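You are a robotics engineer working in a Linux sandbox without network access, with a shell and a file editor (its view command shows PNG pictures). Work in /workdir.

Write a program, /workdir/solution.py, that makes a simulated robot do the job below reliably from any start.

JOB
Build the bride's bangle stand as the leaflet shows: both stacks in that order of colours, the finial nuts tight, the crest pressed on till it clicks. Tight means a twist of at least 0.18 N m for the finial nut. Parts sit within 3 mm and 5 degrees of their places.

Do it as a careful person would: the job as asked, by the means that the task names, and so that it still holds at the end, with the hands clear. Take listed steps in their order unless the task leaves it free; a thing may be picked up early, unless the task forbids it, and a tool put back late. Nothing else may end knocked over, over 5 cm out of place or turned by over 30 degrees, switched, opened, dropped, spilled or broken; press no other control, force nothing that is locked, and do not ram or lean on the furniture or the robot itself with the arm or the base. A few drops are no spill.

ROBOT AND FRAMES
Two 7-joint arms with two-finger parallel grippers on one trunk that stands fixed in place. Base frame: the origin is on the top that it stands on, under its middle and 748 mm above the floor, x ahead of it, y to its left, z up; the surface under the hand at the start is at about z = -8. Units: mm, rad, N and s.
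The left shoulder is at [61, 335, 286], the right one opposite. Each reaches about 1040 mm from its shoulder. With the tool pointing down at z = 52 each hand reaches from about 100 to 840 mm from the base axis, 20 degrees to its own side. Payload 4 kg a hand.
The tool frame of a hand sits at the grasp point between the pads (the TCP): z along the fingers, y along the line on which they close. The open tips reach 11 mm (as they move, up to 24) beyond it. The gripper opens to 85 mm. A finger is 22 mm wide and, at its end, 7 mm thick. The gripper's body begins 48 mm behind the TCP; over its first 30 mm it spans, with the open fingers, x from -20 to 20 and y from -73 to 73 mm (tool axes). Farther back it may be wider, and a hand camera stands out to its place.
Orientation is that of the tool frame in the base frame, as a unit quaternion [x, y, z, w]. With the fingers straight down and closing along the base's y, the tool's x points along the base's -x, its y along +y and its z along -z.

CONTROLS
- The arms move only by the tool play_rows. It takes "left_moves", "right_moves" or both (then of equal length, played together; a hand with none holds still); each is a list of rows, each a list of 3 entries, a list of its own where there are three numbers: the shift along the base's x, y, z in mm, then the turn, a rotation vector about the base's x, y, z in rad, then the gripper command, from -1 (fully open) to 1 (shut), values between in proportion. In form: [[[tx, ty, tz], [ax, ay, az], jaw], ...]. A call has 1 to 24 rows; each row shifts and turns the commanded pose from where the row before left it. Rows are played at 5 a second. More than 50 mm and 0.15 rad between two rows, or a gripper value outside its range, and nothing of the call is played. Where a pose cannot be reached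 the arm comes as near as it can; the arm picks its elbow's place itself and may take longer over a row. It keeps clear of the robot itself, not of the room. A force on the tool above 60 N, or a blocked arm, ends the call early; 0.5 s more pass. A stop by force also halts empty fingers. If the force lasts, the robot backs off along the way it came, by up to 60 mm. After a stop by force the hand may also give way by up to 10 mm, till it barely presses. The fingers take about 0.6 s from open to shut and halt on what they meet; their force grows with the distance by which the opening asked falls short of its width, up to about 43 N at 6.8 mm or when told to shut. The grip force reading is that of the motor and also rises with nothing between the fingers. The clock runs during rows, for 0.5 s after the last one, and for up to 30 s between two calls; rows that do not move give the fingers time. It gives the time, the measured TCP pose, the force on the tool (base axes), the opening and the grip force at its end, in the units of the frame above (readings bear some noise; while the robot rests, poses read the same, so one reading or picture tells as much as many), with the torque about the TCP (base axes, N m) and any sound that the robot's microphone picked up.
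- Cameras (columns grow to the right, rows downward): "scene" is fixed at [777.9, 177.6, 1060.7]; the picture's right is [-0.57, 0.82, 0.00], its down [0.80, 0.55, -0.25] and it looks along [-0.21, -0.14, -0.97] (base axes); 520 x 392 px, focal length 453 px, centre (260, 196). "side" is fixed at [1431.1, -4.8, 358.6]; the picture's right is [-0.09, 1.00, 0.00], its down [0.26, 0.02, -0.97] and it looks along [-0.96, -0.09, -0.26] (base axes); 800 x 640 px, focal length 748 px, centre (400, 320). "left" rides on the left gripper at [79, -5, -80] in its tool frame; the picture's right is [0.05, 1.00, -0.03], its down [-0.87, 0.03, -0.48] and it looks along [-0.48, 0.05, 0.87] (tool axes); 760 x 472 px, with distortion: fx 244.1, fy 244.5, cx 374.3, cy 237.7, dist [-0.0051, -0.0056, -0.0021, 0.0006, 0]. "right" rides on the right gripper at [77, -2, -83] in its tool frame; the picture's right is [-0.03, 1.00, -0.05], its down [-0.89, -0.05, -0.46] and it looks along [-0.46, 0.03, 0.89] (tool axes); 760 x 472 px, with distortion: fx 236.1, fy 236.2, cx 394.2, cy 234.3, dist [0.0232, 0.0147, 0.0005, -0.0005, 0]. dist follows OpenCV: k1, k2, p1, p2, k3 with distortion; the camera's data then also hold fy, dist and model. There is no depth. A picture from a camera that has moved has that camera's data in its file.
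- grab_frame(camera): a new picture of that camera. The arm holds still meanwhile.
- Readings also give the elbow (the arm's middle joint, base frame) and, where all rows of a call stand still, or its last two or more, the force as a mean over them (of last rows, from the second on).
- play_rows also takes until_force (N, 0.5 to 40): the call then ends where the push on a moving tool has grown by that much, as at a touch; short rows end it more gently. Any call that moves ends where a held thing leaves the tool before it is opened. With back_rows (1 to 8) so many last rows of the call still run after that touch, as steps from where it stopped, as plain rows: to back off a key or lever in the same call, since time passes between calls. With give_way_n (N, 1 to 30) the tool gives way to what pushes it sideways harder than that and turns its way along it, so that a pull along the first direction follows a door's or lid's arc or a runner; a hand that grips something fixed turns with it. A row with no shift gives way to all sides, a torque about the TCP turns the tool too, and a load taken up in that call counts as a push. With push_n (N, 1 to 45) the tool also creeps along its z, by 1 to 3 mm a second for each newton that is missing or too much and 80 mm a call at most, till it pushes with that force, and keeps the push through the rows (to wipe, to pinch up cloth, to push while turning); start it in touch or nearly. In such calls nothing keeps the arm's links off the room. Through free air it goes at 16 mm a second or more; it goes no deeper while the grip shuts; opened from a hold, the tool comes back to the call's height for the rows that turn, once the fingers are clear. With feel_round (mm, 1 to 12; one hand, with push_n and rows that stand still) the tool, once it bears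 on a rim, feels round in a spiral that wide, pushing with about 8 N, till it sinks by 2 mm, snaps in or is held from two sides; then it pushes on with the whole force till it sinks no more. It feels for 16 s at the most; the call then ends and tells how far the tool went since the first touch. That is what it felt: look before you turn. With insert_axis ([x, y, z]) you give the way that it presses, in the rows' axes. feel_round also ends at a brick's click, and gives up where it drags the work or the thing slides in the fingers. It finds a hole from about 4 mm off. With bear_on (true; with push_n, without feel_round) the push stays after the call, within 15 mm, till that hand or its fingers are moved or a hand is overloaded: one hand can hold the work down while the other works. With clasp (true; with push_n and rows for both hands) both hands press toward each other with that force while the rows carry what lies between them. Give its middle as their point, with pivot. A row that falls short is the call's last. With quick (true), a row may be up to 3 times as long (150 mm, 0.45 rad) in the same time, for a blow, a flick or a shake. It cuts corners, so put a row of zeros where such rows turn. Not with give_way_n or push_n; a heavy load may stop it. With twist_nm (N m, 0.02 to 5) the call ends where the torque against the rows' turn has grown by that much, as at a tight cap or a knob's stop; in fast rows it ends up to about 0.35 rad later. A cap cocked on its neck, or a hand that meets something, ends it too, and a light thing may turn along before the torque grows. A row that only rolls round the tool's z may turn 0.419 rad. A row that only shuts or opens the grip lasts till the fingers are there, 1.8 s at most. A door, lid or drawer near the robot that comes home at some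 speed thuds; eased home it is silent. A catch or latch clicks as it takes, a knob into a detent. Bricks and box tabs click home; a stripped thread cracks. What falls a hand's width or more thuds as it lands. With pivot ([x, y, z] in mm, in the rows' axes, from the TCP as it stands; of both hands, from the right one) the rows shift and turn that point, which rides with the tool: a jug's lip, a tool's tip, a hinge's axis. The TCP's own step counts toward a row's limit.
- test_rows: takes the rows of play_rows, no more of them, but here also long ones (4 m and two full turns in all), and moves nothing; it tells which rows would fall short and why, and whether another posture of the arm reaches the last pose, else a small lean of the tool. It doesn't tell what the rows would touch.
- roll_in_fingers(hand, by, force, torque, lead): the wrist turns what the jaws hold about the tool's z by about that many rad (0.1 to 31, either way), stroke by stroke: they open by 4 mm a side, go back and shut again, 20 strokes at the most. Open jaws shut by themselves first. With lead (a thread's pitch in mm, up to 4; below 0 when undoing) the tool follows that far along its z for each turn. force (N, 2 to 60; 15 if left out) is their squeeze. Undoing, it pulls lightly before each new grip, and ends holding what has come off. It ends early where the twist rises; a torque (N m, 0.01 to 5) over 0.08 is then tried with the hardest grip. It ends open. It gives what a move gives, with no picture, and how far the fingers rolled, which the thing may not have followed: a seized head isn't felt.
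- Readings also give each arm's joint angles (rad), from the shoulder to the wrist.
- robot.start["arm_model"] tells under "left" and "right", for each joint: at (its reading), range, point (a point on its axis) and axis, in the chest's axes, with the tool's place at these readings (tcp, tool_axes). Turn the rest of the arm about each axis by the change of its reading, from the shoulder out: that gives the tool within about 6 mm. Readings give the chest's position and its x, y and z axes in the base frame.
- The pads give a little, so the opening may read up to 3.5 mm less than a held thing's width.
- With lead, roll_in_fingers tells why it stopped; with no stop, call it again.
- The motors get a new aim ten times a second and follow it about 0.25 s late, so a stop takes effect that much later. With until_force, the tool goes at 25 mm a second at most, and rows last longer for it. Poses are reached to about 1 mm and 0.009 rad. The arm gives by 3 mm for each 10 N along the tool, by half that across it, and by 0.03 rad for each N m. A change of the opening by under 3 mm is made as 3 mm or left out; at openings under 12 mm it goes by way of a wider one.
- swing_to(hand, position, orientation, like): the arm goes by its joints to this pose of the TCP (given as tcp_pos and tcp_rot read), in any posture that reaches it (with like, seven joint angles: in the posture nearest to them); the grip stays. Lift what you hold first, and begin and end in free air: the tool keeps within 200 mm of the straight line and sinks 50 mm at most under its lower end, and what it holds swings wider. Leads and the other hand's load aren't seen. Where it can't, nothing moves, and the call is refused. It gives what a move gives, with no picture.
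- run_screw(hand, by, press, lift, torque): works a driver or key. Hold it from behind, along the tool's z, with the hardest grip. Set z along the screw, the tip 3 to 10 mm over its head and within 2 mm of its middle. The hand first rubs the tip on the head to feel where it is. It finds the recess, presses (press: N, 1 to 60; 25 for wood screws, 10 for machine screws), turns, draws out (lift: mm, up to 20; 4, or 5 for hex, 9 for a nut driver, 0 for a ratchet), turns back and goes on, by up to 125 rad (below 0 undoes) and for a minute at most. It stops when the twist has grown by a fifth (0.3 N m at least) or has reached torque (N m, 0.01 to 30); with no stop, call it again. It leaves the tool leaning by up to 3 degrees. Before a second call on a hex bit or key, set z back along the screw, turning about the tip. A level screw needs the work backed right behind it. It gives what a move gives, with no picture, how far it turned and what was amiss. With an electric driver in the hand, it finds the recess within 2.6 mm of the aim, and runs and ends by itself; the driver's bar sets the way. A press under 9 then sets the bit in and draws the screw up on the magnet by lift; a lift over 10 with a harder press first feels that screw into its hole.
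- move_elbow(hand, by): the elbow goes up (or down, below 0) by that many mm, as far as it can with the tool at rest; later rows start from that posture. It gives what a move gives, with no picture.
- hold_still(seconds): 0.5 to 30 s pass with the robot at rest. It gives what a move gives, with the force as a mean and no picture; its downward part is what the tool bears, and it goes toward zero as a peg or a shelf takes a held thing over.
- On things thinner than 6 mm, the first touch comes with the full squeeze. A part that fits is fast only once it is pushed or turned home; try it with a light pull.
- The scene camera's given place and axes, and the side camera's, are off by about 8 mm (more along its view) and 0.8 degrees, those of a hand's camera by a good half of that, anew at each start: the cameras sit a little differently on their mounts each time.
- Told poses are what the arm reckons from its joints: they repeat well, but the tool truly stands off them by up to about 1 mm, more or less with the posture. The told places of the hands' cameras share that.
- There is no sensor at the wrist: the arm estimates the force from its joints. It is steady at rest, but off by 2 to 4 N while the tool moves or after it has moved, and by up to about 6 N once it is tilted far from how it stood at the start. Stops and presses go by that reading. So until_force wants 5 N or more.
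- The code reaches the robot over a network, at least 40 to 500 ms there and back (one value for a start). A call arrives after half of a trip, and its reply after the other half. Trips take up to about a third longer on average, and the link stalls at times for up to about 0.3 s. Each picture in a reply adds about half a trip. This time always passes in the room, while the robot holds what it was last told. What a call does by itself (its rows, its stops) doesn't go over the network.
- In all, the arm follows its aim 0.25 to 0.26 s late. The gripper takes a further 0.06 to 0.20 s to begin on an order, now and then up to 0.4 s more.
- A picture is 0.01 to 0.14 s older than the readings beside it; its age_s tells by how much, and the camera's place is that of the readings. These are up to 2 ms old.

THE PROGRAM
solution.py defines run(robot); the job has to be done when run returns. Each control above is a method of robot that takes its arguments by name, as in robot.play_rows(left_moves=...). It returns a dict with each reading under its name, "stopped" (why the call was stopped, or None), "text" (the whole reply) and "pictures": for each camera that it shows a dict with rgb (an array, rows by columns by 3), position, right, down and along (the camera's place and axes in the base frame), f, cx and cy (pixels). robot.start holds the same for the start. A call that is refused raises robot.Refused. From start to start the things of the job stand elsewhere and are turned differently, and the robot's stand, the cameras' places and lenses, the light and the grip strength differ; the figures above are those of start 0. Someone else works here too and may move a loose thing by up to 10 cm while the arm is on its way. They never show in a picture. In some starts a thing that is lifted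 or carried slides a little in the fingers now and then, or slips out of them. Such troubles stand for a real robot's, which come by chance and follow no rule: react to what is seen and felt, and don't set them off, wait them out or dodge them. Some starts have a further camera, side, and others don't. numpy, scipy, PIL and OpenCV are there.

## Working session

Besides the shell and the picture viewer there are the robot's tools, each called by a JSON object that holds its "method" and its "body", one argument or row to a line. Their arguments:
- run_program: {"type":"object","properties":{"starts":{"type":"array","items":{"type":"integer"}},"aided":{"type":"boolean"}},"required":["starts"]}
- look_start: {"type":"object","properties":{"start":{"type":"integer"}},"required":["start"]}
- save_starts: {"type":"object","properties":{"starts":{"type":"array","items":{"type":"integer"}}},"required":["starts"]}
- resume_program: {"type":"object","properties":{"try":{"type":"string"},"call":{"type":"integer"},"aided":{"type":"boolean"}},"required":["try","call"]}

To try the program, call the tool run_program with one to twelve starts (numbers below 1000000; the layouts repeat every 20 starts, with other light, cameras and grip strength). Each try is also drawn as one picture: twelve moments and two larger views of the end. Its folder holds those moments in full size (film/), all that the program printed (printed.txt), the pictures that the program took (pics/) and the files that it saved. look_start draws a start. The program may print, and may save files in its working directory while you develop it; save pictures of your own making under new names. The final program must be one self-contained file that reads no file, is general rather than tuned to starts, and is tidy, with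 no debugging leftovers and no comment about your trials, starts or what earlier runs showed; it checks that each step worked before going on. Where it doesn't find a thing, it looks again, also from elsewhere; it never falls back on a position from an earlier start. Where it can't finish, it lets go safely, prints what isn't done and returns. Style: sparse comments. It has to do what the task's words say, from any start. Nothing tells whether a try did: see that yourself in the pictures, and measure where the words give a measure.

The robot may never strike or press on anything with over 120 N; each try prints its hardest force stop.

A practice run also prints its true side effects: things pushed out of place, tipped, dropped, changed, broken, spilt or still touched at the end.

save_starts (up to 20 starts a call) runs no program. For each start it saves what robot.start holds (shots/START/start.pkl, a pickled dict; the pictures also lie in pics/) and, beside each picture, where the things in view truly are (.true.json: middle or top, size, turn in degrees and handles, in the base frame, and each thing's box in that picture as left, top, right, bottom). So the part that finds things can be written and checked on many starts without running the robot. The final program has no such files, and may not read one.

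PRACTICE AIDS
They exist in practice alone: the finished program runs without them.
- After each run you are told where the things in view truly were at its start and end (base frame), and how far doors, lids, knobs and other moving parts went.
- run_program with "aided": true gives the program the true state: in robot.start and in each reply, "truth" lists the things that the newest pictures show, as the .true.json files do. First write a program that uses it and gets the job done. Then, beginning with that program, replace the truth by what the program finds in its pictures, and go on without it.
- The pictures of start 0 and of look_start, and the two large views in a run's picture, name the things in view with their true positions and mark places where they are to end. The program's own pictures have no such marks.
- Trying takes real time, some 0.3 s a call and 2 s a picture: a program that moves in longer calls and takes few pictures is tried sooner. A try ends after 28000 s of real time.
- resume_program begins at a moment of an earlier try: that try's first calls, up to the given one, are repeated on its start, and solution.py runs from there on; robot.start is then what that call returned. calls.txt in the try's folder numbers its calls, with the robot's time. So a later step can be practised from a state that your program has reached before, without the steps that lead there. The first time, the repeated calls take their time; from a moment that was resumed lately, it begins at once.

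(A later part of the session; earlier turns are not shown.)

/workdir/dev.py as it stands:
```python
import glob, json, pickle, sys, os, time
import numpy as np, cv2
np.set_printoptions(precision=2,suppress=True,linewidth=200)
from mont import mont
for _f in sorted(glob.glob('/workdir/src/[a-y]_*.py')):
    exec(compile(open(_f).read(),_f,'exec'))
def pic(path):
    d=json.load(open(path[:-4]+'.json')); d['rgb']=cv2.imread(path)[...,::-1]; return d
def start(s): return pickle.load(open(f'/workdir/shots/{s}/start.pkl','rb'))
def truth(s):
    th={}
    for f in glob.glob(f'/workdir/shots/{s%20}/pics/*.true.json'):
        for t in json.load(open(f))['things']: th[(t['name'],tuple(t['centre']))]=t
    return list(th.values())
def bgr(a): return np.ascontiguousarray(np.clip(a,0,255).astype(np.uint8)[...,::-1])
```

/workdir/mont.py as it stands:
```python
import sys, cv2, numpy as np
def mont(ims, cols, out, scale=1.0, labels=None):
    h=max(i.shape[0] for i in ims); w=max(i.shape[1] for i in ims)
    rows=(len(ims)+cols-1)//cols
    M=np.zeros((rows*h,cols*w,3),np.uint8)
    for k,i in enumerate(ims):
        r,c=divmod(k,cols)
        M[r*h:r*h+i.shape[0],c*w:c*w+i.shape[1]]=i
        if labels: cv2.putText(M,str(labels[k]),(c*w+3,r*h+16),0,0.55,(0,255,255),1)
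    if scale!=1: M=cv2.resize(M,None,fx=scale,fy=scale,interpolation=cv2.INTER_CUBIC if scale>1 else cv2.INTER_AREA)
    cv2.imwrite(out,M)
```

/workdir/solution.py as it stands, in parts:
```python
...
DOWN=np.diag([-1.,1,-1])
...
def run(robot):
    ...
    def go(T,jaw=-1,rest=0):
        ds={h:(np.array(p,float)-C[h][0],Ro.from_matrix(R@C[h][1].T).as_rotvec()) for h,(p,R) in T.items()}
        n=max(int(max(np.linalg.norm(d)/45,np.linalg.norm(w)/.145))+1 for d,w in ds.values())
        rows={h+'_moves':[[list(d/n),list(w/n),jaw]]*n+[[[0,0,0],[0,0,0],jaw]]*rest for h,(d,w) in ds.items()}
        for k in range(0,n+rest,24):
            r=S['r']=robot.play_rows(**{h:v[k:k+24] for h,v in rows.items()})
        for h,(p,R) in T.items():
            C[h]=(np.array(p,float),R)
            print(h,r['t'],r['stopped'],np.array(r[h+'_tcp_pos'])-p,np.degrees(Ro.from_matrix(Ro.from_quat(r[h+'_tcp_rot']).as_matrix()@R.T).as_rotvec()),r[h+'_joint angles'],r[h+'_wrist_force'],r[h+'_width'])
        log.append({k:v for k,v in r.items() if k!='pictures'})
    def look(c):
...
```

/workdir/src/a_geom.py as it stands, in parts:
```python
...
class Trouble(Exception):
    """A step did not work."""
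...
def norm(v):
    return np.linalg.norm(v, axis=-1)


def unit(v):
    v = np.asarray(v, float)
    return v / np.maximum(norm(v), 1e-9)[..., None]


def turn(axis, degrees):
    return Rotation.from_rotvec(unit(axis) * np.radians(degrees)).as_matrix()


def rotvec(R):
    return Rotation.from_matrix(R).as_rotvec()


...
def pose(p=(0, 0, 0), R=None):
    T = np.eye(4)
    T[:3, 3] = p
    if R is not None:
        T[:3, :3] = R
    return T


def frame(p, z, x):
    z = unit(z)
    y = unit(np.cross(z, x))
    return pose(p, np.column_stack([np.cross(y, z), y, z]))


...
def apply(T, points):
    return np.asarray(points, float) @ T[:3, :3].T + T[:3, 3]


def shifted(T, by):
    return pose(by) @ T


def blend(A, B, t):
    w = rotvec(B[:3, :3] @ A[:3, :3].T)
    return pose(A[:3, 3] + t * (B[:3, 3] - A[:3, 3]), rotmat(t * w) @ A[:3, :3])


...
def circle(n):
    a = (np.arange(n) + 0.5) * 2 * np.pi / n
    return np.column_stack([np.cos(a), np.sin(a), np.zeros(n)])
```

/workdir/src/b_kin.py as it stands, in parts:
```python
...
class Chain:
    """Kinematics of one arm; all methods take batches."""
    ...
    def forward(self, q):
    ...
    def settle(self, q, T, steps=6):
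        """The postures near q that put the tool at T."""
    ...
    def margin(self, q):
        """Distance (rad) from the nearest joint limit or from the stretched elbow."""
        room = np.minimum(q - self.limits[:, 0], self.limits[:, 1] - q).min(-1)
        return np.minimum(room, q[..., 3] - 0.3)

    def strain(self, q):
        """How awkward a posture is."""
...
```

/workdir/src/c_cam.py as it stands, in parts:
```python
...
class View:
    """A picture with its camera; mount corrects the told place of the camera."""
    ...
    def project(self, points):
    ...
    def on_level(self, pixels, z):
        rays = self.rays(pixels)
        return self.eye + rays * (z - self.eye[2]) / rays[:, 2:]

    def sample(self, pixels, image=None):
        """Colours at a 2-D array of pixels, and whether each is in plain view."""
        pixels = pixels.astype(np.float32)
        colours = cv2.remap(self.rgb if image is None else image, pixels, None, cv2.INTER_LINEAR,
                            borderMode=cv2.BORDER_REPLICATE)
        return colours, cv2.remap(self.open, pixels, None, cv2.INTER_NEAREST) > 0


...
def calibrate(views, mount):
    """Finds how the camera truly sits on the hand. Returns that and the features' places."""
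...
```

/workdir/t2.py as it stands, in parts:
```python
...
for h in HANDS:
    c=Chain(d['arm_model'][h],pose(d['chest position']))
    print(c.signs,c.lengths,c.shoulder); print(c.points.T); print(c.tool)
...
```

View /workdir/v/a.png

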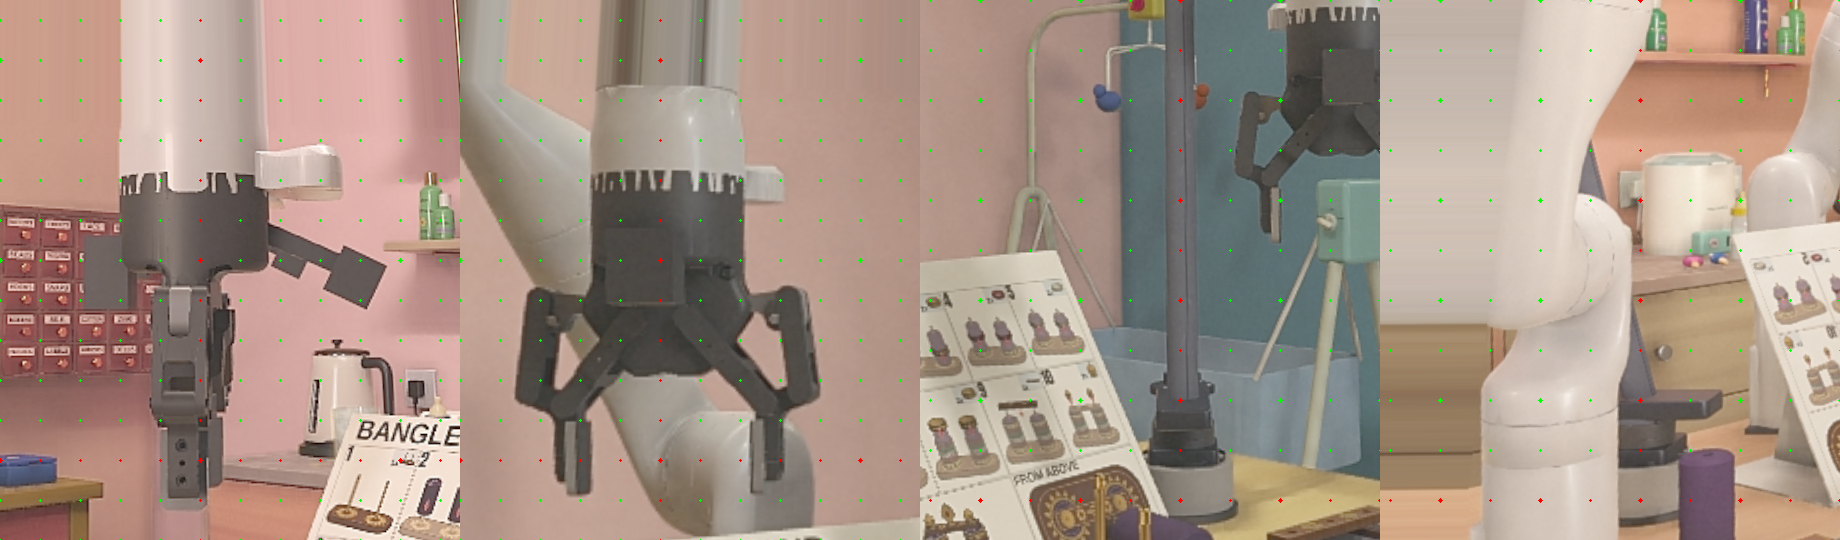

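```bash
cd /workdir; cat > src/d_shape.py <<'E'
# ---------------------------------------------------------------- shapes

def polygon_distance(corners, points):
    """Signed distance of 2-D points from a polygon."""
    side = np.roll(corners, -1, 0) - corners
    x, y = points[:, None, 0] - corners[:, 0], points[:, None, 1] - corners[:, 1]
    t = np.clip((x * side[:, 0] + y * side[:, 1]) / np.sum(side ** 2, 1), 0, 1)
    distance = np.sqrt(((x - t * side[:, 0]) ** 2 + (y - t * side[:, 1]) ** 2).min(1))
    crossing = ((y >= 0) != (y >= side[:, 1])) & ((side[:, 0] * y > side[:, 1] * x) == (side[:, 1] > 0))
    return np.where(crossing.sum(1) % 2, -distance, distance)


def corner_distance(d):
    return norm(np.maximum(d, 0)) + np.minimum(d.max(-1), 0)


def edge_pieces(a, b, left, right, sharp):
    """Short pieces of the edges from a to b: middle, run, both faces' normals, whether a crease shows."""
    a, b, left, right = np.broadcast_arrays(*np.atleast_2d(a, b, left, right))
    n = int(norm(b - a).max() / 4.5) + 1
    return [np.column_stack([a + (b - a) * (i + 0.5) / n, (b - a) / n, left, right, np.full(len(a), sharp)])
            for i in range(n)]


def drawn_line(points, normal):
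    """Edge pieces of a closed line on a face."""
    return np.concatenate([piece for a, b in zip(points, np.roll(points, -1, 0))
                           for piece in edge_pieces(a, b, normal, normal, True)])


class Box:
    def __init__(self, low, high):
        self.low, self.high = np.array(low, float), np.array(high, float)

    def distance(self, points):
        return corner_distance(np.maximum(self.low - points, points - self.high))

    def edges(self):
        return np.zeros((0, 13))


class Lathe(Box):
    """A solid turned about z from (radius, z) corners, counter-clockwise."""

    def __init__(self, profile, at=(0, 0, 0), steps=48):
        self.profile, self.at, self.steps = np.array(profile, float), np.array(at, float), steps
        r, z = self.profile.T
        self.section = self.profile if r.min() else np.vstack([self.profile, self.profile[-2:0:-1] * [-1, 1]])
        super().__init__(self.at + [-r.max(), -r.max(), z.min()], self.at + [r.max(), r.max(), z.max()])

    def distance(self, points):
        p = points - self.at
        return polygon_distance(self.section, np.column_stack([norm(p[:, :2]), p[:, 2]]))

    def edges(self):
        here = circle(self.steps)
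        ahead = np.roll(here, -1, 0)
        run = unit(np.roll(self.profile, -1, 0) - self.profile)
        faces = [unit(here + ahead) * dz - EZ * dr for dr, dz in run]
        pieces = []
        for i, ((r, z), (r2, z2)) in enumerate(zip(self.profile, np.roll(self.profile, -1, 0))):
            start = self.at + r * here + z * EZ
            if r:
                pieces += edge_pieces(start, np.roll(start, -1, 0), faces[i - 1], faces[i], run[i - 1] @ run[i] < 0.5)
            if z != z2 and r + r2:
                pieces += edge_pieces(start, self.at + r2 * here + z2 * EZ, np.roll(faces[i], 1, 0), faces[i], False)
        return np.concatenate(pieces)


class Prism(Box):
    """A counter-clockwise outline drawn out between two levels; axes are the columns of R."""

    def __init__(self, outline, bottom, top, R=np.eye(3)):
        self.outline, self.levels, self.R = np.array(outline, float), (bottom, top), R
        self.rims = [np.insert(self.outline, 2, z, 1) @ R.T for z in self.levels]
        super().__init__(np.min(self.rims, (0, 1)), np.max(self.rims, (0, 1)))

    def distance(self, points):
        p = points @ self.R
        height = np.maximum(self.levels[0] - p[:, 2], p[:, 2] - self.levels[1])
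        return corner_distance(np.column_stack([polygon_distance(self.outline, p), height]))

    def edges(self):
        low, high = self.rims
        up = self.R[:, 2]
        faces = unit(np.cross(low - np.roll(low, 1, 0), up))
        pieces = []
        for i, face in enumerate(faces):
            pieces += edge_pieces(low[i - 1], low[i], face, -up, True)
            pieces += edge_pieces(high[i - 1], high[i], face, up, True)
            pieces += edge_pieces(low[i - 1], high[i - 1], faces[i - 1], face, False)
        return np.concatenate(pieces)


class Body:
    """A union of solids, with lines drawn on them."""

    def __init__(self, *solids, lines=()):
        self.solids = solids
        self.bounds = Box(np.min([s.low for s in solids], 0), np.max([s.high for s in solids], 0))
        self.edges = np.concatenate([s.edges() for s in solids] + list(lines))
        self.skin = self.edges[np.unique(np.round(self.edges[:, :3] / 9), axis=0, return_index=True)[1], :3]

    def distance(self, points, within):
        """Signed distance; only a lower bound beyond `within`."""
        d = self.bounds.distance(points)
        near = np.flatnonzero(d < within)
        d[near] = np.inf
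        for solid in self.solids if len(near) else ():
            part = Box.distance(solid, points[near])
            close = part < within
            part[close] = solid.distance(points[near[close]])
            d[near] = np.minimum(d[near], part)
        return d


@dataclass(eq=False)
class Thing:
    kind: str
    body: Body
    T: np.ndarray
    berth: float = 0.0
    quality: float = 0.0
    misses: int = 0

    @property
    def p(self):
        return self.T[:3, 3]

    @property
    def axis(self):
        return self.T[:3, 2]

    def distance(self, points, within=30.0):
        return self.body.distance((points - self.p) @ self.T[:3, :3], within)


def clearance(centres, radii, things, cap=30.0):
    """The least room between each set of spheres (sets x spheres x 3) and the things, less their berth."""
    flat, flat_radii = centres.reshape(-1, 3), np.broadcast_to(radii, centres.shape[:2]).ravel()
    room = np.full(len(flat), cap)
    for thing in things:
        box = thing.body.bounds
        offset = flat - apply(thing.T, (box.low + box.high) / 2)
        reach = norm(box.high - box.low) / 2 + cap + flat_radii
        near = np.flatnonzero(np.einsum("ij,ij->i", offset, offset) < reach ** 2)
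        if len(near):
            room[near] = np.minimum(room[near], thing.distance(flat[near], cap + 25) - flat_radii[near] - thing.berth)
    return room.reshape(centres.shape[:2]).min(1)


def carried(T, points):
    """Points of a frame at each of several poses."""
    return points @ T[:, :3, :3].swapaxes(1, 2) + T[:, None, :3, 3]


def tip_reach(width):
    """How far the finger tips stand beyond the TCP."""
    return np.sqrt(57.5 ** 2 - (width / 2 - 5.5) ** 2) - 33.0


def hand_spheres(width):
    """Spheres (x, y, z, radius) that cover gripper, camera and wrist, in tool axes."""
    h, tip = width / 2, tip_reach(width)
    crank = np.radians(38.5 - 0.54 * width)
    knuckle = np.array([30.6 + 31.8 * np.cos(crank), -81 + 31.8 * np.sin(crank)])
    side = [(x, h + y, tip - 0.5, 0.5) for x in (-10.5, 0, 10.5) for y in (0.5, 6.5)]
    side += [(x, h + 3.5, tip - z, 3.5) for x in (-7.5, 0, 7.5) for z in (3.5, 10, 17, 25, 34)]
    side += [(x, h + 8.5, tip - z, 5.5) for x in (-2.5, 2.5) for z in (11, 19, 27, 35)]
    side += [(x, *yz, 11) for x in (-5, 5) for yz in np.linspace([h + 23, tip - 48], knuckle, 4)]
    side += [(x, *yz, 7.5) for x in (-13, 0, 13) for yz in np.linspace([h + 8, tip - 45], [13, -77], 5)[:4]]
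    side += [(0, 12, -63, 16), (0, 26, -74, 16), (0, 14, -88, 23), (81, 11, -97, 24)]
    middle = [(55, 0, -108, 13)] + [(*25 * c[:2], -113, 15) for c in circle(8)]
    middle += [(0, 0, -z, 40) for z in (135, 165, 195, 225, 255)] + [(0, 0, -z, 50) for z in (285, 310)]
    middle += [(58 * np.cos(a), 58 * np.sin(a), -150, 22) for a in np.radians([-15, 10, 35, 60])]
    return np.vstack([side, np.multiply(side, [1, -1, 1, 1]), middle])


E
cat > src/g_arm.py <<'E'
# ---------------------------------------------------------------- arms

class Arm:
    """One arm with its gripper and camera."""

    def __init__(self, cell, name):
        self.cell, self.name = cell, name
        start = cell.robot.start
        chest = pose(start["chest position"], np.transpose(start["chest axes"]))
        self.chain = Chain(start["arm_model"][name], chest)
        self.side = np.sign(self.chain.shoulder[1])
        self.mount = np.eye(4)
        self.opening = 85.0
        self.load, self.hold = None, None

    def reading(self, what):
        return np.array(self.cell.state[f"{self.name}_{what}"], float)

    @property
    def T(self):
        return pose(self.reading("tcp_pos"), Rotation.from_quat(self.reading("tcp_rot")).as_matrix())

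    @property
    def q(self):
        return self.reading("joint angles")

    @property
    def width(self):
        return float(self.reading("width"))

    @property
    def other(self):
        return next(arm for arm in self.cell.arms if arm is not self)

    def spheres(self, opening=None):
        spheres = hand_spheres(self.width if opening is None else opening)
        if self.load:
            spheres = np.vstack([spheres, np.insert(apply(self.hold, self.load.body.skin), 3, 2.0, 1)])
        return spheres

    def links(self, q):
        points = self.chain.forward(q)[0]
        return np.concatenate([np.linspace(points[:, 1], points[:, 3], 7, axis=1)[2:].swapaxes(0, 0) if False else
                               np.linspace(points[:, 1], points[:, 3], 7, axis=1)[:, 2:],
                               np.linspace(points[:, 3], points[:, 5], 6, axis=1)[:, 1:]], 1)

    def room(self, q, things, spheres=None):
        """Clearance of the arm, and of the given hand spheres, in each posture."""
        centres, radii = self.links(q), np.full(10, LINK_RADIUS)
        if spheres is not None:
            centres = np.concatenate([centres, carried(self.chain.forward(q)[2], spheres[:, :3])], 1)
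            radii = np.append(radii, spheres[:, 3])
        other = self.other
        theirs = np.vstack([other.links(other.q[None])[0], apply(other.T, np.outer([-20, -100, -170, -240], EZ))])
        apart = norm(centres[:, :, None] - theirs) - radii[:, None] - np.append(np.full(10, LINK_RADIUS), [85, 110, 90, 55])
        return np.minimum(clearance(centres, radii, things), apart.min((1, 2)) - 10)

    def best_postures(self, paths, things, travel=0.25):
        """For each path of tool poses, the cost (inf: out of reach) and the best posture at its first pose."""
        n, steps = paths.shape[:2]
        q = self.chain.postures(paths.reshape(-1, 4, 4)).reshape(n, steps, -1, 7)
        cost = self.chain.strain(q).max(1) + travel * norm((q[:, 0] - self.q) * JOINT_EFFORT)
        cost[self.chain.margin(q).min(1) < 0.09] = np.inf
        cost[abs(q - q[:, :1]).max((1, 3)) > 2.2] = np.inf
        cost[abs(q[..., 0]).max(1) > 2.6] = np.inf
        large = [thing for thing in things if thing.kind in ("leaflet", "robot", "table", "base", "roll")]
        pending = np.arange(n)
        while len(pending):
            choice = cost[pending].argmin(1)
            alive = np.isfinite(cost[pending, choice])
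            pending, choice = pending[alive], choice[alive]
            if len(pending):
                blocked = self.room(q[pending, :, choice].reshape(-1, 7), large).reshape(-1, steps).min(1) < 15
                pending = pending[blocked]
                cost[pending, choice[blocked]] = np.inf
        return cost.min(1), q[np.arange(n), 0, cost.argmin(1)]

    def play(self, steps, **options):
        jaw = float(np.clip(1 - self.opening / 42.5, -1, 1))
        rows = [[[float(v) for v in shift], [float(v) for v in spin], jaw] for shift, spin in steps]
        for first in range(0, len(rows), 24):
            reply = self.cell.call("play_rows", **{f"{self.name}_moves": rows[first:first + 24]}, **options)
            if reply["stopped"]:
                break
        return reply

    def line(self, T, step=40.0, spin=0.14, rest=0, **options):
        """Moves the tool straight to T."""
        here = self.T
        shift, w = T[:3, 3] - here[:3, 3], rotvec(T[:3, :3] @ here[:3, :3].T)
        n = int(max(norm(shift) / step, norm(w) / spin)) + 1
        return self.play([(shift / n, w / n)] * n + [STILL] * rest, **options)

    def home_in(self, T, within=0.4, **options):
        """Moves the tool to T and takes out what the joints' friction leaves."""
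        reply = self.line(T, **options)
        for _ in range(4):
            if reply["stopped"] or norm((self.T - T)[:3, 3] * [1, 1, 0.5]) < within:
                break
            reply = self.line(T)
        return reply

    def set_jaws(self, opening):
        self.opening = float(np.clip(opening, 0, 85))
        return self.play([STILL])

    def route(self, T, q, things):
        """A clear way to posture q at T: (pose to rise to, postures to swing through), or None."""
        spheres, here, now = self.spheres(), self.T, self.q
        q = self.chain.settle(q[None], T)[0]

        def raised(T, q):
            levels, floor = [(T, q)], min(self.room(q[None], things, spheres)[0], 8) - 2
            inward = unit(np.append(T[:2, 3] - self.chain.shoulder[:2], 0)) * (1 if q[3] > 1.8 else -1)
            for rise in (40, 90, 150, 220, 300):
                for drift in (0.0, 0.3):
                    up = shifted(T, rise * (EZ + drift * inward))
                    way = np.array([blend(T, up, t) for t in np.linspace(0.1, 1, 8)])
                    qs = self.chain.settle(np.tile(q, (8, 1)), way)
                    if (up[2, 3] < 470 and self.chain.margin(qs).min() > min(0.04, self.chain.margin(q))
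                            and gap(self.chain.forward(qs)[2][-1], up)[0] < 1
                            and self.room(qs, things, spheres).min() > floor):
                        levels.append((up, qs[-1]))
                        break
            return levels

        def clear(a, b):
            qs = np.linspace(a, b, int(abs((b - a) * JOINT_EFFORT).max() / 0.035) + 3)
            tcp = self.chain.forward(qs)[2][:, :3, 3]
            astray = norm(tcp[:, None] - np.linspace(tcp[0], tcp[-1], 20)).min(1).max()
            if astray > 185 or tcp[:, 2].min() < tcp[[0, -1], 2].min() - 40:
                return False
            room = self.room(qs, things, spheres)
            return room.min() > np.clip(room[[0, -1]].min() - 2, 12, 22)

        pairs = sorted(itertools.product(raised(here, now), raised(T, q)), key=lambda p: p[0][0][2, 3] + p[1][0][2, 3])
        for (up, a), (_, b) in pairs:
            if clear(a, b):
                return up, [b]
        for (up, a), (_, b) in pairs[::-1][:6]:
            for via in self.waypoints((a + b) / 2):
                if clear(a, via) and clear(via, b):
                    return up, [via, b]
        return None

    def waypoints(self, like):
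        spots = [pose((x, self.side * y, 400), turn(EZ, yaw) @ DOWN)
                 for x, y in ((480, 200), (380, 450), (420, 0)) for yaw in range(0, 360, 60)]
        q = self.chain.postures(np.array(spots), (0,)).reshape(-1, 7)
        q = q[self.chain.margin(q) > 0.1]
        return q[np.argsort(norm(q - like))[:8]]

    def travel(self, T, q=None):
        """Takes the tool to T by a way that is clear of everything known."""
        things = self.cell.obstacles()
        if q is None:
            cost, (q,) = self.best_postures(T[None, None], things)
            if np.isinf(cost[0]):
                raise Trouble(f"the {self.name} arm does not reach its goal")
        if self.goes_straight(T, q, things):
            return self.checked(self.line(T), T)
        route = self.route(T, q, things)
        if route is None:
            raise Trouble(f"no clear way for the {self.name} arm")
        up, postures = route
        if gap(up, self.T)[0] > 1:
            self.checked(self.line(up), up)
        for posture in postures:
            goal = self.chain.forward(posture[None])[2][0]
            self.checked(self.cell.call("swing_to", hand=self.name, position=goal[:3, 3].tolist(), like=posture.tolist(),
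                                        orientation=Rotation.from_matrix(goal[:3, :3]).as_quat().tolist()), goal)
            log("   swing dq", self.q - posture) #DEV
        if gap(self.T, T)[0] > 3:
            self.checked(self.line(T), T)

    def goes_straight(self, T, q, things):
        here = self.T
        distance, degrees = gap(here, T)
        if distance > 160 or degrees > 35 or abs(q - self.q).max() > 0.9:
            return False
        qs = self.chain.settle(np.tile(self.q, (14, 1)), np.array([blend(here, T, t) for t in np.linspace(0, 1, 14)]))
        room = self.room(qs, things, self.spheres())
        return (room.min() > min(room[[0, -1]].min() - 1, 10) and self.chain.margin(qs).min() > 0.06
                and self.chain.strain(qs[-1]) < self.chain.strain(q) + 0.5)

    def checked(self, reply, T):
        distance, degrees = gap(self.T, T)
        if reply["stopped"] or distance > 8 or degrees > 4:
            raise Trouble(f"the {self.name} arm did not arrive: {reply['stopped'] or 'out of reach'}")
        return reply

    def look(self):
        picture = self.cell.robot.grab_frame(camera=self.name)["pictures"][self.name]
        view = View(picture, self.mount)
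        view.hide(self.T, self.width)
        keep_view(self, picture, view) #DEV
        return view


LINK_RADIUS = 55.0
JOINT_EFFORT = np.array([1.0, 1.0, 1.0, 1.0, 0.7, 0.7, 0.45])
STILL = (np.zeros(3), np.zeros(3))


E
python3 - <<'E'
import re
p='/workdir/src/g_arm.py'; s=open(p).read()
s=s.replace("""np.linspace(points[:, 1], points[:, 3], 7, axis=1)[2:].swapaxes(0, 0) if False else
                               ""","")
open(p,'w').write(s)
p='/workdir/src/c_cam.py'; s=open(p).read()
s=s.replace('''    def sample(self, pixels, image=None):''','''    def hide(self, tool, width):
        """Marks the pixels that the camera's own gripper covers."""
        h, tip = width / 2, tip_reach(width)
        pieces = [(11.3, [(h - 0.3, tip), (h + 7.5, tip), (h - 0.3, tip - 40), (h + 7.5, tip - 40)]),
                  (8.0, [(h + 5, tip - 5), (h + 15, tip - 5), (h + 5, tip - 45), (h + 16, tip - 45)]),
                  (16.0, [(h, tip - 38), (h + 36, tip - 38), (h / 2 + 56, -90), (30, -90)]),
                  (20.5, [(h + 1, tip - 40), (h + 14, tip - 38), (5, -77), (25, -90)]),
                  (17.0, [(0, -46), (24, -47), (43, -70), (43, -90), (0, -90)])]
        for (x, outline), sign in itertools.product(pieces, (-1, 1)):
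            corners = [(side * x, sign * y, z) for y, z in outline for side in (-1, 1)]
            pixels = np.round(self.project(apply(tool, corners))).astype(np.int32)
            cv2.fillConvexPoly(self.open, cv2.convexHull(pixels), 0)
        self.open = cv2.erode(self.open, np.ones((3, 3)))

    def sample(self, pixels, image=None):''')
open(p,'w').write(s)
E
cat > src/a_zdev.py <<'E'
import pickle, time, os, traceback #DEV
np.set_printoptions(precision=2, suppress=True, linewidth=200) #DEV
_T0 = time.time(); _D = {'n': 0, 't': 0, 'f': None, 'calls': 0} #DEV
def log(*a): #DEV
    print(f"[{_D['calls']} {_D['t']:.0f}s {time.time() - _T0:.0f}r]", *[round(float(x), 2) if isinstance(x, (float, np.floating)) else x for x in a], file=_D['f'], flush=True) #DEV
def keep_view(arm, picture, view): #DEV
    _D['calls'] += 1; view.n = _D['calls'] #DEV
    with open('views.pkl', 'ab') as f: pickle.dump(dict(n=view.n, hand=arm.name, mount=arm.mount, T=arm.T, width=arm.width, q=arm.q, hold=arm.hold, load=arm.load and arm.load.kind, things=[(t.kind, t.T) for t in arm.cell.obstacles()], scale=getattr(arm.cell, 'scale', 1)), f) #DEV
E
cat > build.py <<'E'
import glob,sys,re
final='final' in sys.argv
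main=[a for a in sys.argv[1:] if a.endswith('.py')]
s=''.join(open(f).read() for f in sorted(glob.glob('/workdir/src/[a-y]_*.py'))+(main or ['/workdir/src/z_main.py']))
if final: s=''.join(l for l in s.splitlines(True) if '#DEV' not in l); s=re.sub(r'\n{4,}','\n\n\n',s).rstrip()+'\n'
open('/workdir/solution.py','w').write(s); compile(s,'solution.py','exec'); print(len(s.splitlines()),'lines')
E
mkdir -p exp; cat > exp/e1.py <<'E'
class Cell:
    def __init__(self, robot):
        self.robot, self.state = robot, dict(robot.start)
        self.arms = [Arm(self, n) for n in HANDS]
        self.things=[Thing('table',Body(Box((-2000,-2000,-100),(2000,2000,0))),pose()),
          Thing('robot',Body(Box((-60,-55,-20),(85,55,120)),Box((-200,-25,0),(20,25,900))),pose())]
        self.lid=Thing('leaflet',Body(Box((-2000,-2000,-100),(2000,2000,270))),pose())
        self.things.append(self.lid)
    def obstacles(self): return self.things
    def call(self, name, **kw):
        r=getattr(self.robot,name)(**kw); self.state.update(r); _D['t']=r['t']; _D['calls']+=1
        return r
def run(robot):
    _D['f']=open('log.txt','w')
    c=Cell(robot); L,R=c.arms
    for a in c.arms:
        a.line(shifted(a.T,[0,0,340-a.T[2,3]]))
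    for a in c.arms: a.travel(pose((380,a.side*520,380),turn(EZ,90)@DOWN))
    PP=[]
    for a in c.arms:
        V=[]
        for x,y,yaw,tilt in ((430,330,0,0),(560,300,70,25),(450,200,130,-25),(330,160,200,20),(480,60,250,0),(600,0,180,-25),(560,60,90,25),(450,0,20,25)):
            try: a.travel(pose((x,a.side*y,330),turn(EZ,yaw)@turn(EY,tilt)@DOWN))
            except Trouble as e: log(e); continue
            V.append(a.look()); log(a.q)
        a.mount,P=calibrate(V,a.mount); log(calibrate.info[:3]); PP.append(P)
        a.travel(pose((380,a.side*520,380),turn(EZ,90)@DOWN))
    P=np.vstack(PP); P=P[(P[:,2]>25)&(P[:,2]<280)&(norm(P[:,:2]-[400,0])<600)]
    c.things.remove(c.lid)
    c.things.append(Thing('leaflet',Body(*[Box(p-20,p+20) for p in P[::4]]),pose()))
    tr=robot.start['truth']
    for t in tr:
        h=np.array(t['size'])/2 if not t['tilt'] else np.array([50,50,25])
        c.things.append(Thing('base',Body(Box(-h,h)),pose(t['centre'],turn(EZ,t['yaw']))))
    def orbit(a,p,n=5,dist=135):
        C=[];E=[]
        for az in range(0,360,20):
          for el in (88,65,45,30):
            for off in (-30,-15,0):
              for flip in (1,-1):
               for dd in (0,25,60):
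                e=turn(EZ,az)@turn(EY,-el)@EX
                cam=frame(np.array(p)+e*(dist+dd),-e,flip*EZ)@pose(R=turn(EY,27+off))
                C.append(cam@pose((-80,0,82)));E.append((*e,dd))
        C=np.array(C);E=np.array(E); sp=a.spheres()
        ok=clearance(carried(C,sp[:,:3]),sp[:,3],c.things)>22; C=C[ok];E=E[ok]
        ok=carried(C,sp[:,:3])[...,2].min(1)>35; C=C[ok];E=E[ok]
        used=[]
        for i in range(n):
            cost,q=a.best_postures(C[:,None],c.things)
            cost=cost+E[:,3]/30+(-6*np.min([norm(E[:,:3]-u) for u in used],0) if used else -10*E[:,2])
            k=cost.argmin(); used.append(E[k,:3])
            try: a.travel(C[k],q[k])
            except (Trouble,robot.Refused) as e: log(e); continue
            v=a.look(); log('view',v.n,p,E[k])
    for p in ((632,-282,5),(672,-292,12),(541,-178,4),(624,-155,7),(713,-207,8),(709,-377,70)): orbit(R,p)
    T=R.T
    for d in ([3,0,0],[0,3,0],[-1,0,0],[0,-1,0],[.5,.5,0],[0,0,5]):
        T=shifted(T,d)
        for i in range(3): R.line(T); log('fine',d,(R.T-T)[:3,3],gap(R.T,T)[1])
    for w in (58,24,0,85): R.set_jaws(w); R.look()
    R.travel(pose((380,-520,380),turn(EZ,90)@DOWN))
    for p in ((508,-28,110),(459,-46,30),(139,132,14)): orbit(L,p,4)
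    L.travel(pose((380,520,380),turn(EZ,90)@DOWN))
E
python3 build.py exp/e1.py; python3 -c "
from dev import *
M=pickle.load(open('v/M3.pkl','rb'))
v=View(pic('runs/002_start0/pics/007_right.png'),M[0,'right'][0]); print(v.on_level(np.array([[1375-950,150],[1390-950,278]])/1.25,8))
v=View(pic('runs/002_start0/pics/009_right.png'),M[0,'right'][0]); print(v.on_level(np.array([[422,797-590]])/1.25,4))"
```

```text
777 lines
[[ 589.54 -317.04    8.  ]
 [ 646.44 -317.22    8.  ]]
[[ 511.84 -180.9     4.  ]]
```

```bash
cd /workdir; sed -i 's/(632,-282,5),(672,-292,12),(541,-178,4)/(588,-317,3),(646,-317,12),(512,-181,4)/' exp/e1.py; python3 build.py exp/e1.py
```

```text
777 lines
```

{"method": "run_program", "body": {
  "starts": [0],
  "aided": true
}}

```text
start 0: the program ran to its end; ended at 404 s after 162 calls; force stops 0; side effects: none; picture: runs/004_start0/film.png
truly, at the start (base frame, mm): bangle stand base middle [459.0, -46.0, 59.0], turned 20.0 degrees; velvet roll middle [709.0, -377.0, 47.0], turned -59.0 degrees; bridal kada middle [376.0, 204.0, 9.0], turned 74.0 degrees; bridal bangle middle [261.0, 343.0, 8.0], turned -10.0 degrees; bridal bangle middle [648.0, -68.0, 6.0], turned 150.0 degrees; bridal bangle middle [295.0, 115.0, 7.0], turned -7.0 degrees; bridal bangle middle [753.0, -297.0, 7.0], turned 137.0 degrees; bridal kada middle [736.0, -104.0, 8.0], turned -168.0 degrees; velvet roll middle [204.0, -20.0, 16.0], turned 128.0 degrees; bridal kada middle [713.0, -207.0, 8.0], turned 39.0 degrees; bridal bangle middle [624.0, -155.0, 7.0], turned -74.0 degrees; bridal bangle middle [259.0, 199.0, 7.0], turned 61.0 degrees; bridal bangle middle [796.0, -165.0, 6.0], turned -178.0 degrees; bridal bangle middle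 [317.0, 258.0, 8.0], turned 165.0 degrees; bridal kada middle [177.0, 247.0, 9.0], turned 47.0 degrees; cross bar middle [139.0, 132.0, 14.0], turned 132.0 degrees
truly, at the end (base frame, mm): bangle stand base middle [459.0, -46.0, 59.0], turned 20.0 degrees; velvet roll middle [709.0, -377.0, 47.0], turned -59.0 degrees; bridal kada middle [376.0, 204.0, 9.0], turned 74.0 degrees; bridal bangle middle [261.0, 343.0, 8.0], turned -10.0 degrees; bridal bangle middle [648.0, -68.0, 6.0], turned 150.0 degrees; bridal bangle middle [295.0, 115.0, 7.0], turned -7.0 degrees; bridal bangle middle [753.0, -297.0, 7.0], turned 137.0 degrees; bridal kada middle [736.0, -104.0, 8.0], turned -168.0 degrees; velvet roll middle [204.0, -20.0, 16.0], turned 128.0 degrees; bridal kada middle [713.0, -207.0, 8.0], turned 39.0 degrees; bridal bangle middle [624.0, -155.0, 7.0], turned -74.0 degrees; bridal bangle middle [259.0, 199.0, 7.0], turned 61.0 degrees; bridal bangle middle [796.0, -165.0, 6.0], turned -178.0 degrees; bridal bangle middle [317.0, 258.0, 8.0], turned 165.0 degrees; bridal kada middle [177.0, 247.0, 9.0], turned 47.0 degrees; cross bar middle [139.0, 132.0, 14.0], turned 132.0 degrees
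```

```bash
cd /workdir; cut -c1-140 runs/004_start0/log.txt | awk 'NR<26 || !/swing|view/'; grep swing runs/004_start0/log.txt | tail -5
```

```text
[3 5s 4r]    swing dq [-0.02  0.   -0.02 -0.   -0.    0.   -0.  ]
[4 16s 11r]    swing dq [-0.03 -0.   -0.03  0.    0.01 -0.   -0.01]
[5 21s 14r]    swing dq [ 0.01 -0.    0.   -0.   -0.    0.    0.  ]
[6 21s 15r] [-0.95  0.51 -1.49  1.59  0.51  1.51  2.59]
[7 25s 17r]    swing dq [-0.01  0.   -0.01  0.    0.01 -0.   -0.  ]
[8 25s 18r] [-0.41  0.66 -0.52  1.03 -0.1   1.67  1.88]
[9 30s 21r]    swing dq [-0.02 -0.   -0.03 -0.    0.01  0.   -0.01]
[11 32s 24r] [ 0.44  0.54 -0.03  1.15  0.2   1.85  0.42]
[12 38s 27r]    swing dq [-0.09  0.   -0.07 -0.   -0.01 -0.    0.01]
[13 38s 28r] [ 0.79 -0.08 -0.07  1.92  0.34  1.2  -1.32]
[14 42s 30r]    swing dq [ 0.02 -0.    0.04  0.   -0.01 -0.    0.01]
[15 42s 31r] [ 0.59  0.46  0.04  1.19 -0.01  1.49 -1.78]
[15 42s 31r] the left arm does not reach its goal
[16 52s 37r]    swing dq [-0.02  0.   -0.05 -0.    0.03 -0.01 -0.02]
[17 52s 38r] [ 0.25  0.52 -0.04  1.19 -0.4   1.33  1.36]
[18 56s 40r]    swing dq [-0.    0.   -0.01  0.    0.01 -0.   -0.  ]
[19 56s 41r] [ 0.33  0.75 -0.47  0.84 -0.07  1.83  2.06]
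[19 56s 43r] (array([-1.25,  2.29, -0.9 ,  0.8 ,  1.21,  1.41]), 1960, np.float64(0.14199932639318863))
[20 62s 46r]    swing dq [-0.01 -0.   -0.01  0.    0.   -0.   -0.  ]
[21 73s 53r]    swing dq [-0.    0.   -0.    0.    0.    0.   -0.01]
[22 73s 54r] [-0.96  0.52 -1.5   1.6   0.52  1.51  2.58]
[23 88s 63r]    swing dq [ 0.    0.    0.01 -0.01 -0.    0.    0.  ]
[25 89s 65r] [ 0.28  0.64  0.01  0.97  0.35  1.78 -2.16]
[26 94s 68r]    swing dq [-0.01  0.   -0.02 -0.    0.01 -0.   -0.01]
[28 95s 69r] [ 0.04  0.41 -0.02  1.36 -0.34  1.63 -0.91]
[30 99s 72r] [ 0.64 -0.21 -0.01  2.03  0.12  0.99 -0.35]
[32 103s 76r] [ 0.56  0.46 -0.02  1.19  0.02  1.5   0.64]
[32 103s 76r] the right arm does not reach its goal
[32 103s 76r] the right arm does not reach its goal
[32 103s 76r] the right arm does not reach its goal
[32 103s 77r] (array([-5.44,  2.44, -0.44,  0.16, -0.11,  0.35]), 883, np.float64(0.14996357171538352))
[44 138s 102r] no clear way for the right arm
[56 166s 124r] no clear way for the right arm
[56 166s 125r] no clear way for the right arm
[58 170s 128r] no clear way for the right arm
[58 170s 128r] no clear way for the right arm
[84 225s 174r] no clear way for the right arm
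[102 273s 214r] fine [3, 0, 0] [0.1 0.2 0.4] 0.11
[103 274s 214r] fine [3, 0, 0] [ 0.1  0.3 -0.8] 0.0
[104 275s 215r] fine [3, 0, 0] [0.2 0.2 0.2] 0.0
[105 276s 216r] fine [0, 3, 0] [-0.3 -0.4  0.2] 0.0
[106 277s 216r] fine [0, 3, 0] [-0.4 -0.4  0. ] 0.0
[107 278s 217r] fine [0, 3, 0] [0.6 0.2 0. ] 0.0
[108 279s 218r] fine [-1, 0, 0] [-0.1  0.3 -0.2] 0.0
[109 280s 218r] fine [-1, 0, 0] [-0.1  0.3 -0.2] 0.0
[110 281s 219r] fine [-1, 0, 0] [ 0.7 -0.2  0.7] 0.0
[111 282s 220r] fine [0, -1, 0] [-0.3  0.  -0.3] 0.0
[112 283s 221r] fine [0, -1, 0] [-0.2  0.1 -0.3] 0.0
[113 284s 222r] fine [0, -1, 0] [-0.2  0.1 -0.3] 0.0
[114 285s 222r] fine [0.5, 0.5, 0] [ 0.9 -0.7  0.9] 0.11
[115 286s 223r] fine [0.5, 0.5, 0] [-0.4  0.4  0.1] 0.0
[116 287s 224r] fine [0.5, 0.5, 0] [-0.4  0.3  0.1] 0.0
[117 288s 225r] fine [0, 0, 5] [ 0.5 -0.5 -0.2] 0.0
[118 289s 225r] fine [0, 0, 5] [-0.2  0.3 -0.8] 0.0
[119 290s 226r] fine [0, 0, 5] [-0.8 -0.3  0.9] 0.11
[143 349s 278r] no clear way for the left arm
[160 394s 315r] no clear way for the left arm
[149 367s 291r]    swing dq [-0.01  0.   -0.03 -0.    0.02 -0.   -0.01]
[152 378s 300r]    swing dq [-0.02  0.01 -0.03 -0.    0.02  0.01 -0.02]
[156 390s 309r]    swing dq [-0.  0. -0. -0.  0.  0. -0.]
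[158 393s 312r]    swing dq [-0.02 -0.   -0.02  0.    0.01 -0.   -0.01]
[162 404s 322r]    swing dq [ 0.05 -0.    0.06  0.   -0.01 -0.    0.01]
```

```bash
cd /workdir; cat >> dev.py <<'E'
def load_views(run):
    out={}; f=open(f'/workdir/runs/{run}/views.pkl','rb'); recs=[]
    while True:
        try: recs.append(pickle.load(f))
        except EOFError: break
    mounts={r['hand']:r['mount'] for r in recs}
    files=sorted([f for f in glob.glob(f'/workdir/runs/{run}/pics/*.png') if not os.path.basename(f).startswith('000_') and f.endswith(('left.png','right.png'))],key=lambda f:int(os.path.basename(f).split('_')[0]))
    for r,f in zip(recs,files):
        v=View(pic(f),mounts[r['hand']]); v.hide(r['T'],r['width']); v.rec=r; v.n=r['n']; out[r['n']]=v
    return out
def facing(v,p,half,k,gamma=.8,up=EZ):
    F=frame(p,np.array(p)-v.eye,np.cross(np.array(p)-v.eye,up))
    u,w=np.meshgrid(*[np.arange(-half,half,1/k)]*2)
    px=v.project(apply(F,np.stack([u,w,0*u],-1))).astype(np.float32)
    return bgr(255*(cv2.remap(v.rgb,px,None,cv2.INTER_CUBIC)/255)**gamma)
E
cat > t7.py <<'E'
from dev import *
import re
V=load_views('004_start0'); out=[];lab=[]
for l in open('runs/004_start0/log.txt'):
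    m=re.search(r'view (\d+) (\(.*?\))',l)
    if m:
        n=int(m[1]);p=eval(m[2]); half=30 if len(out)<11 else 38 if p[2]<10 or p[2]>100 else 75
        out.append(facing(V[n],p,half,135/half)); lab.append(n)
mont(out,7,'v/a.png',1,lab); print(len(os.listdir('runs/004_start0/pics')),len(V))
E
python3 t7.py
```

```text
108 50
```

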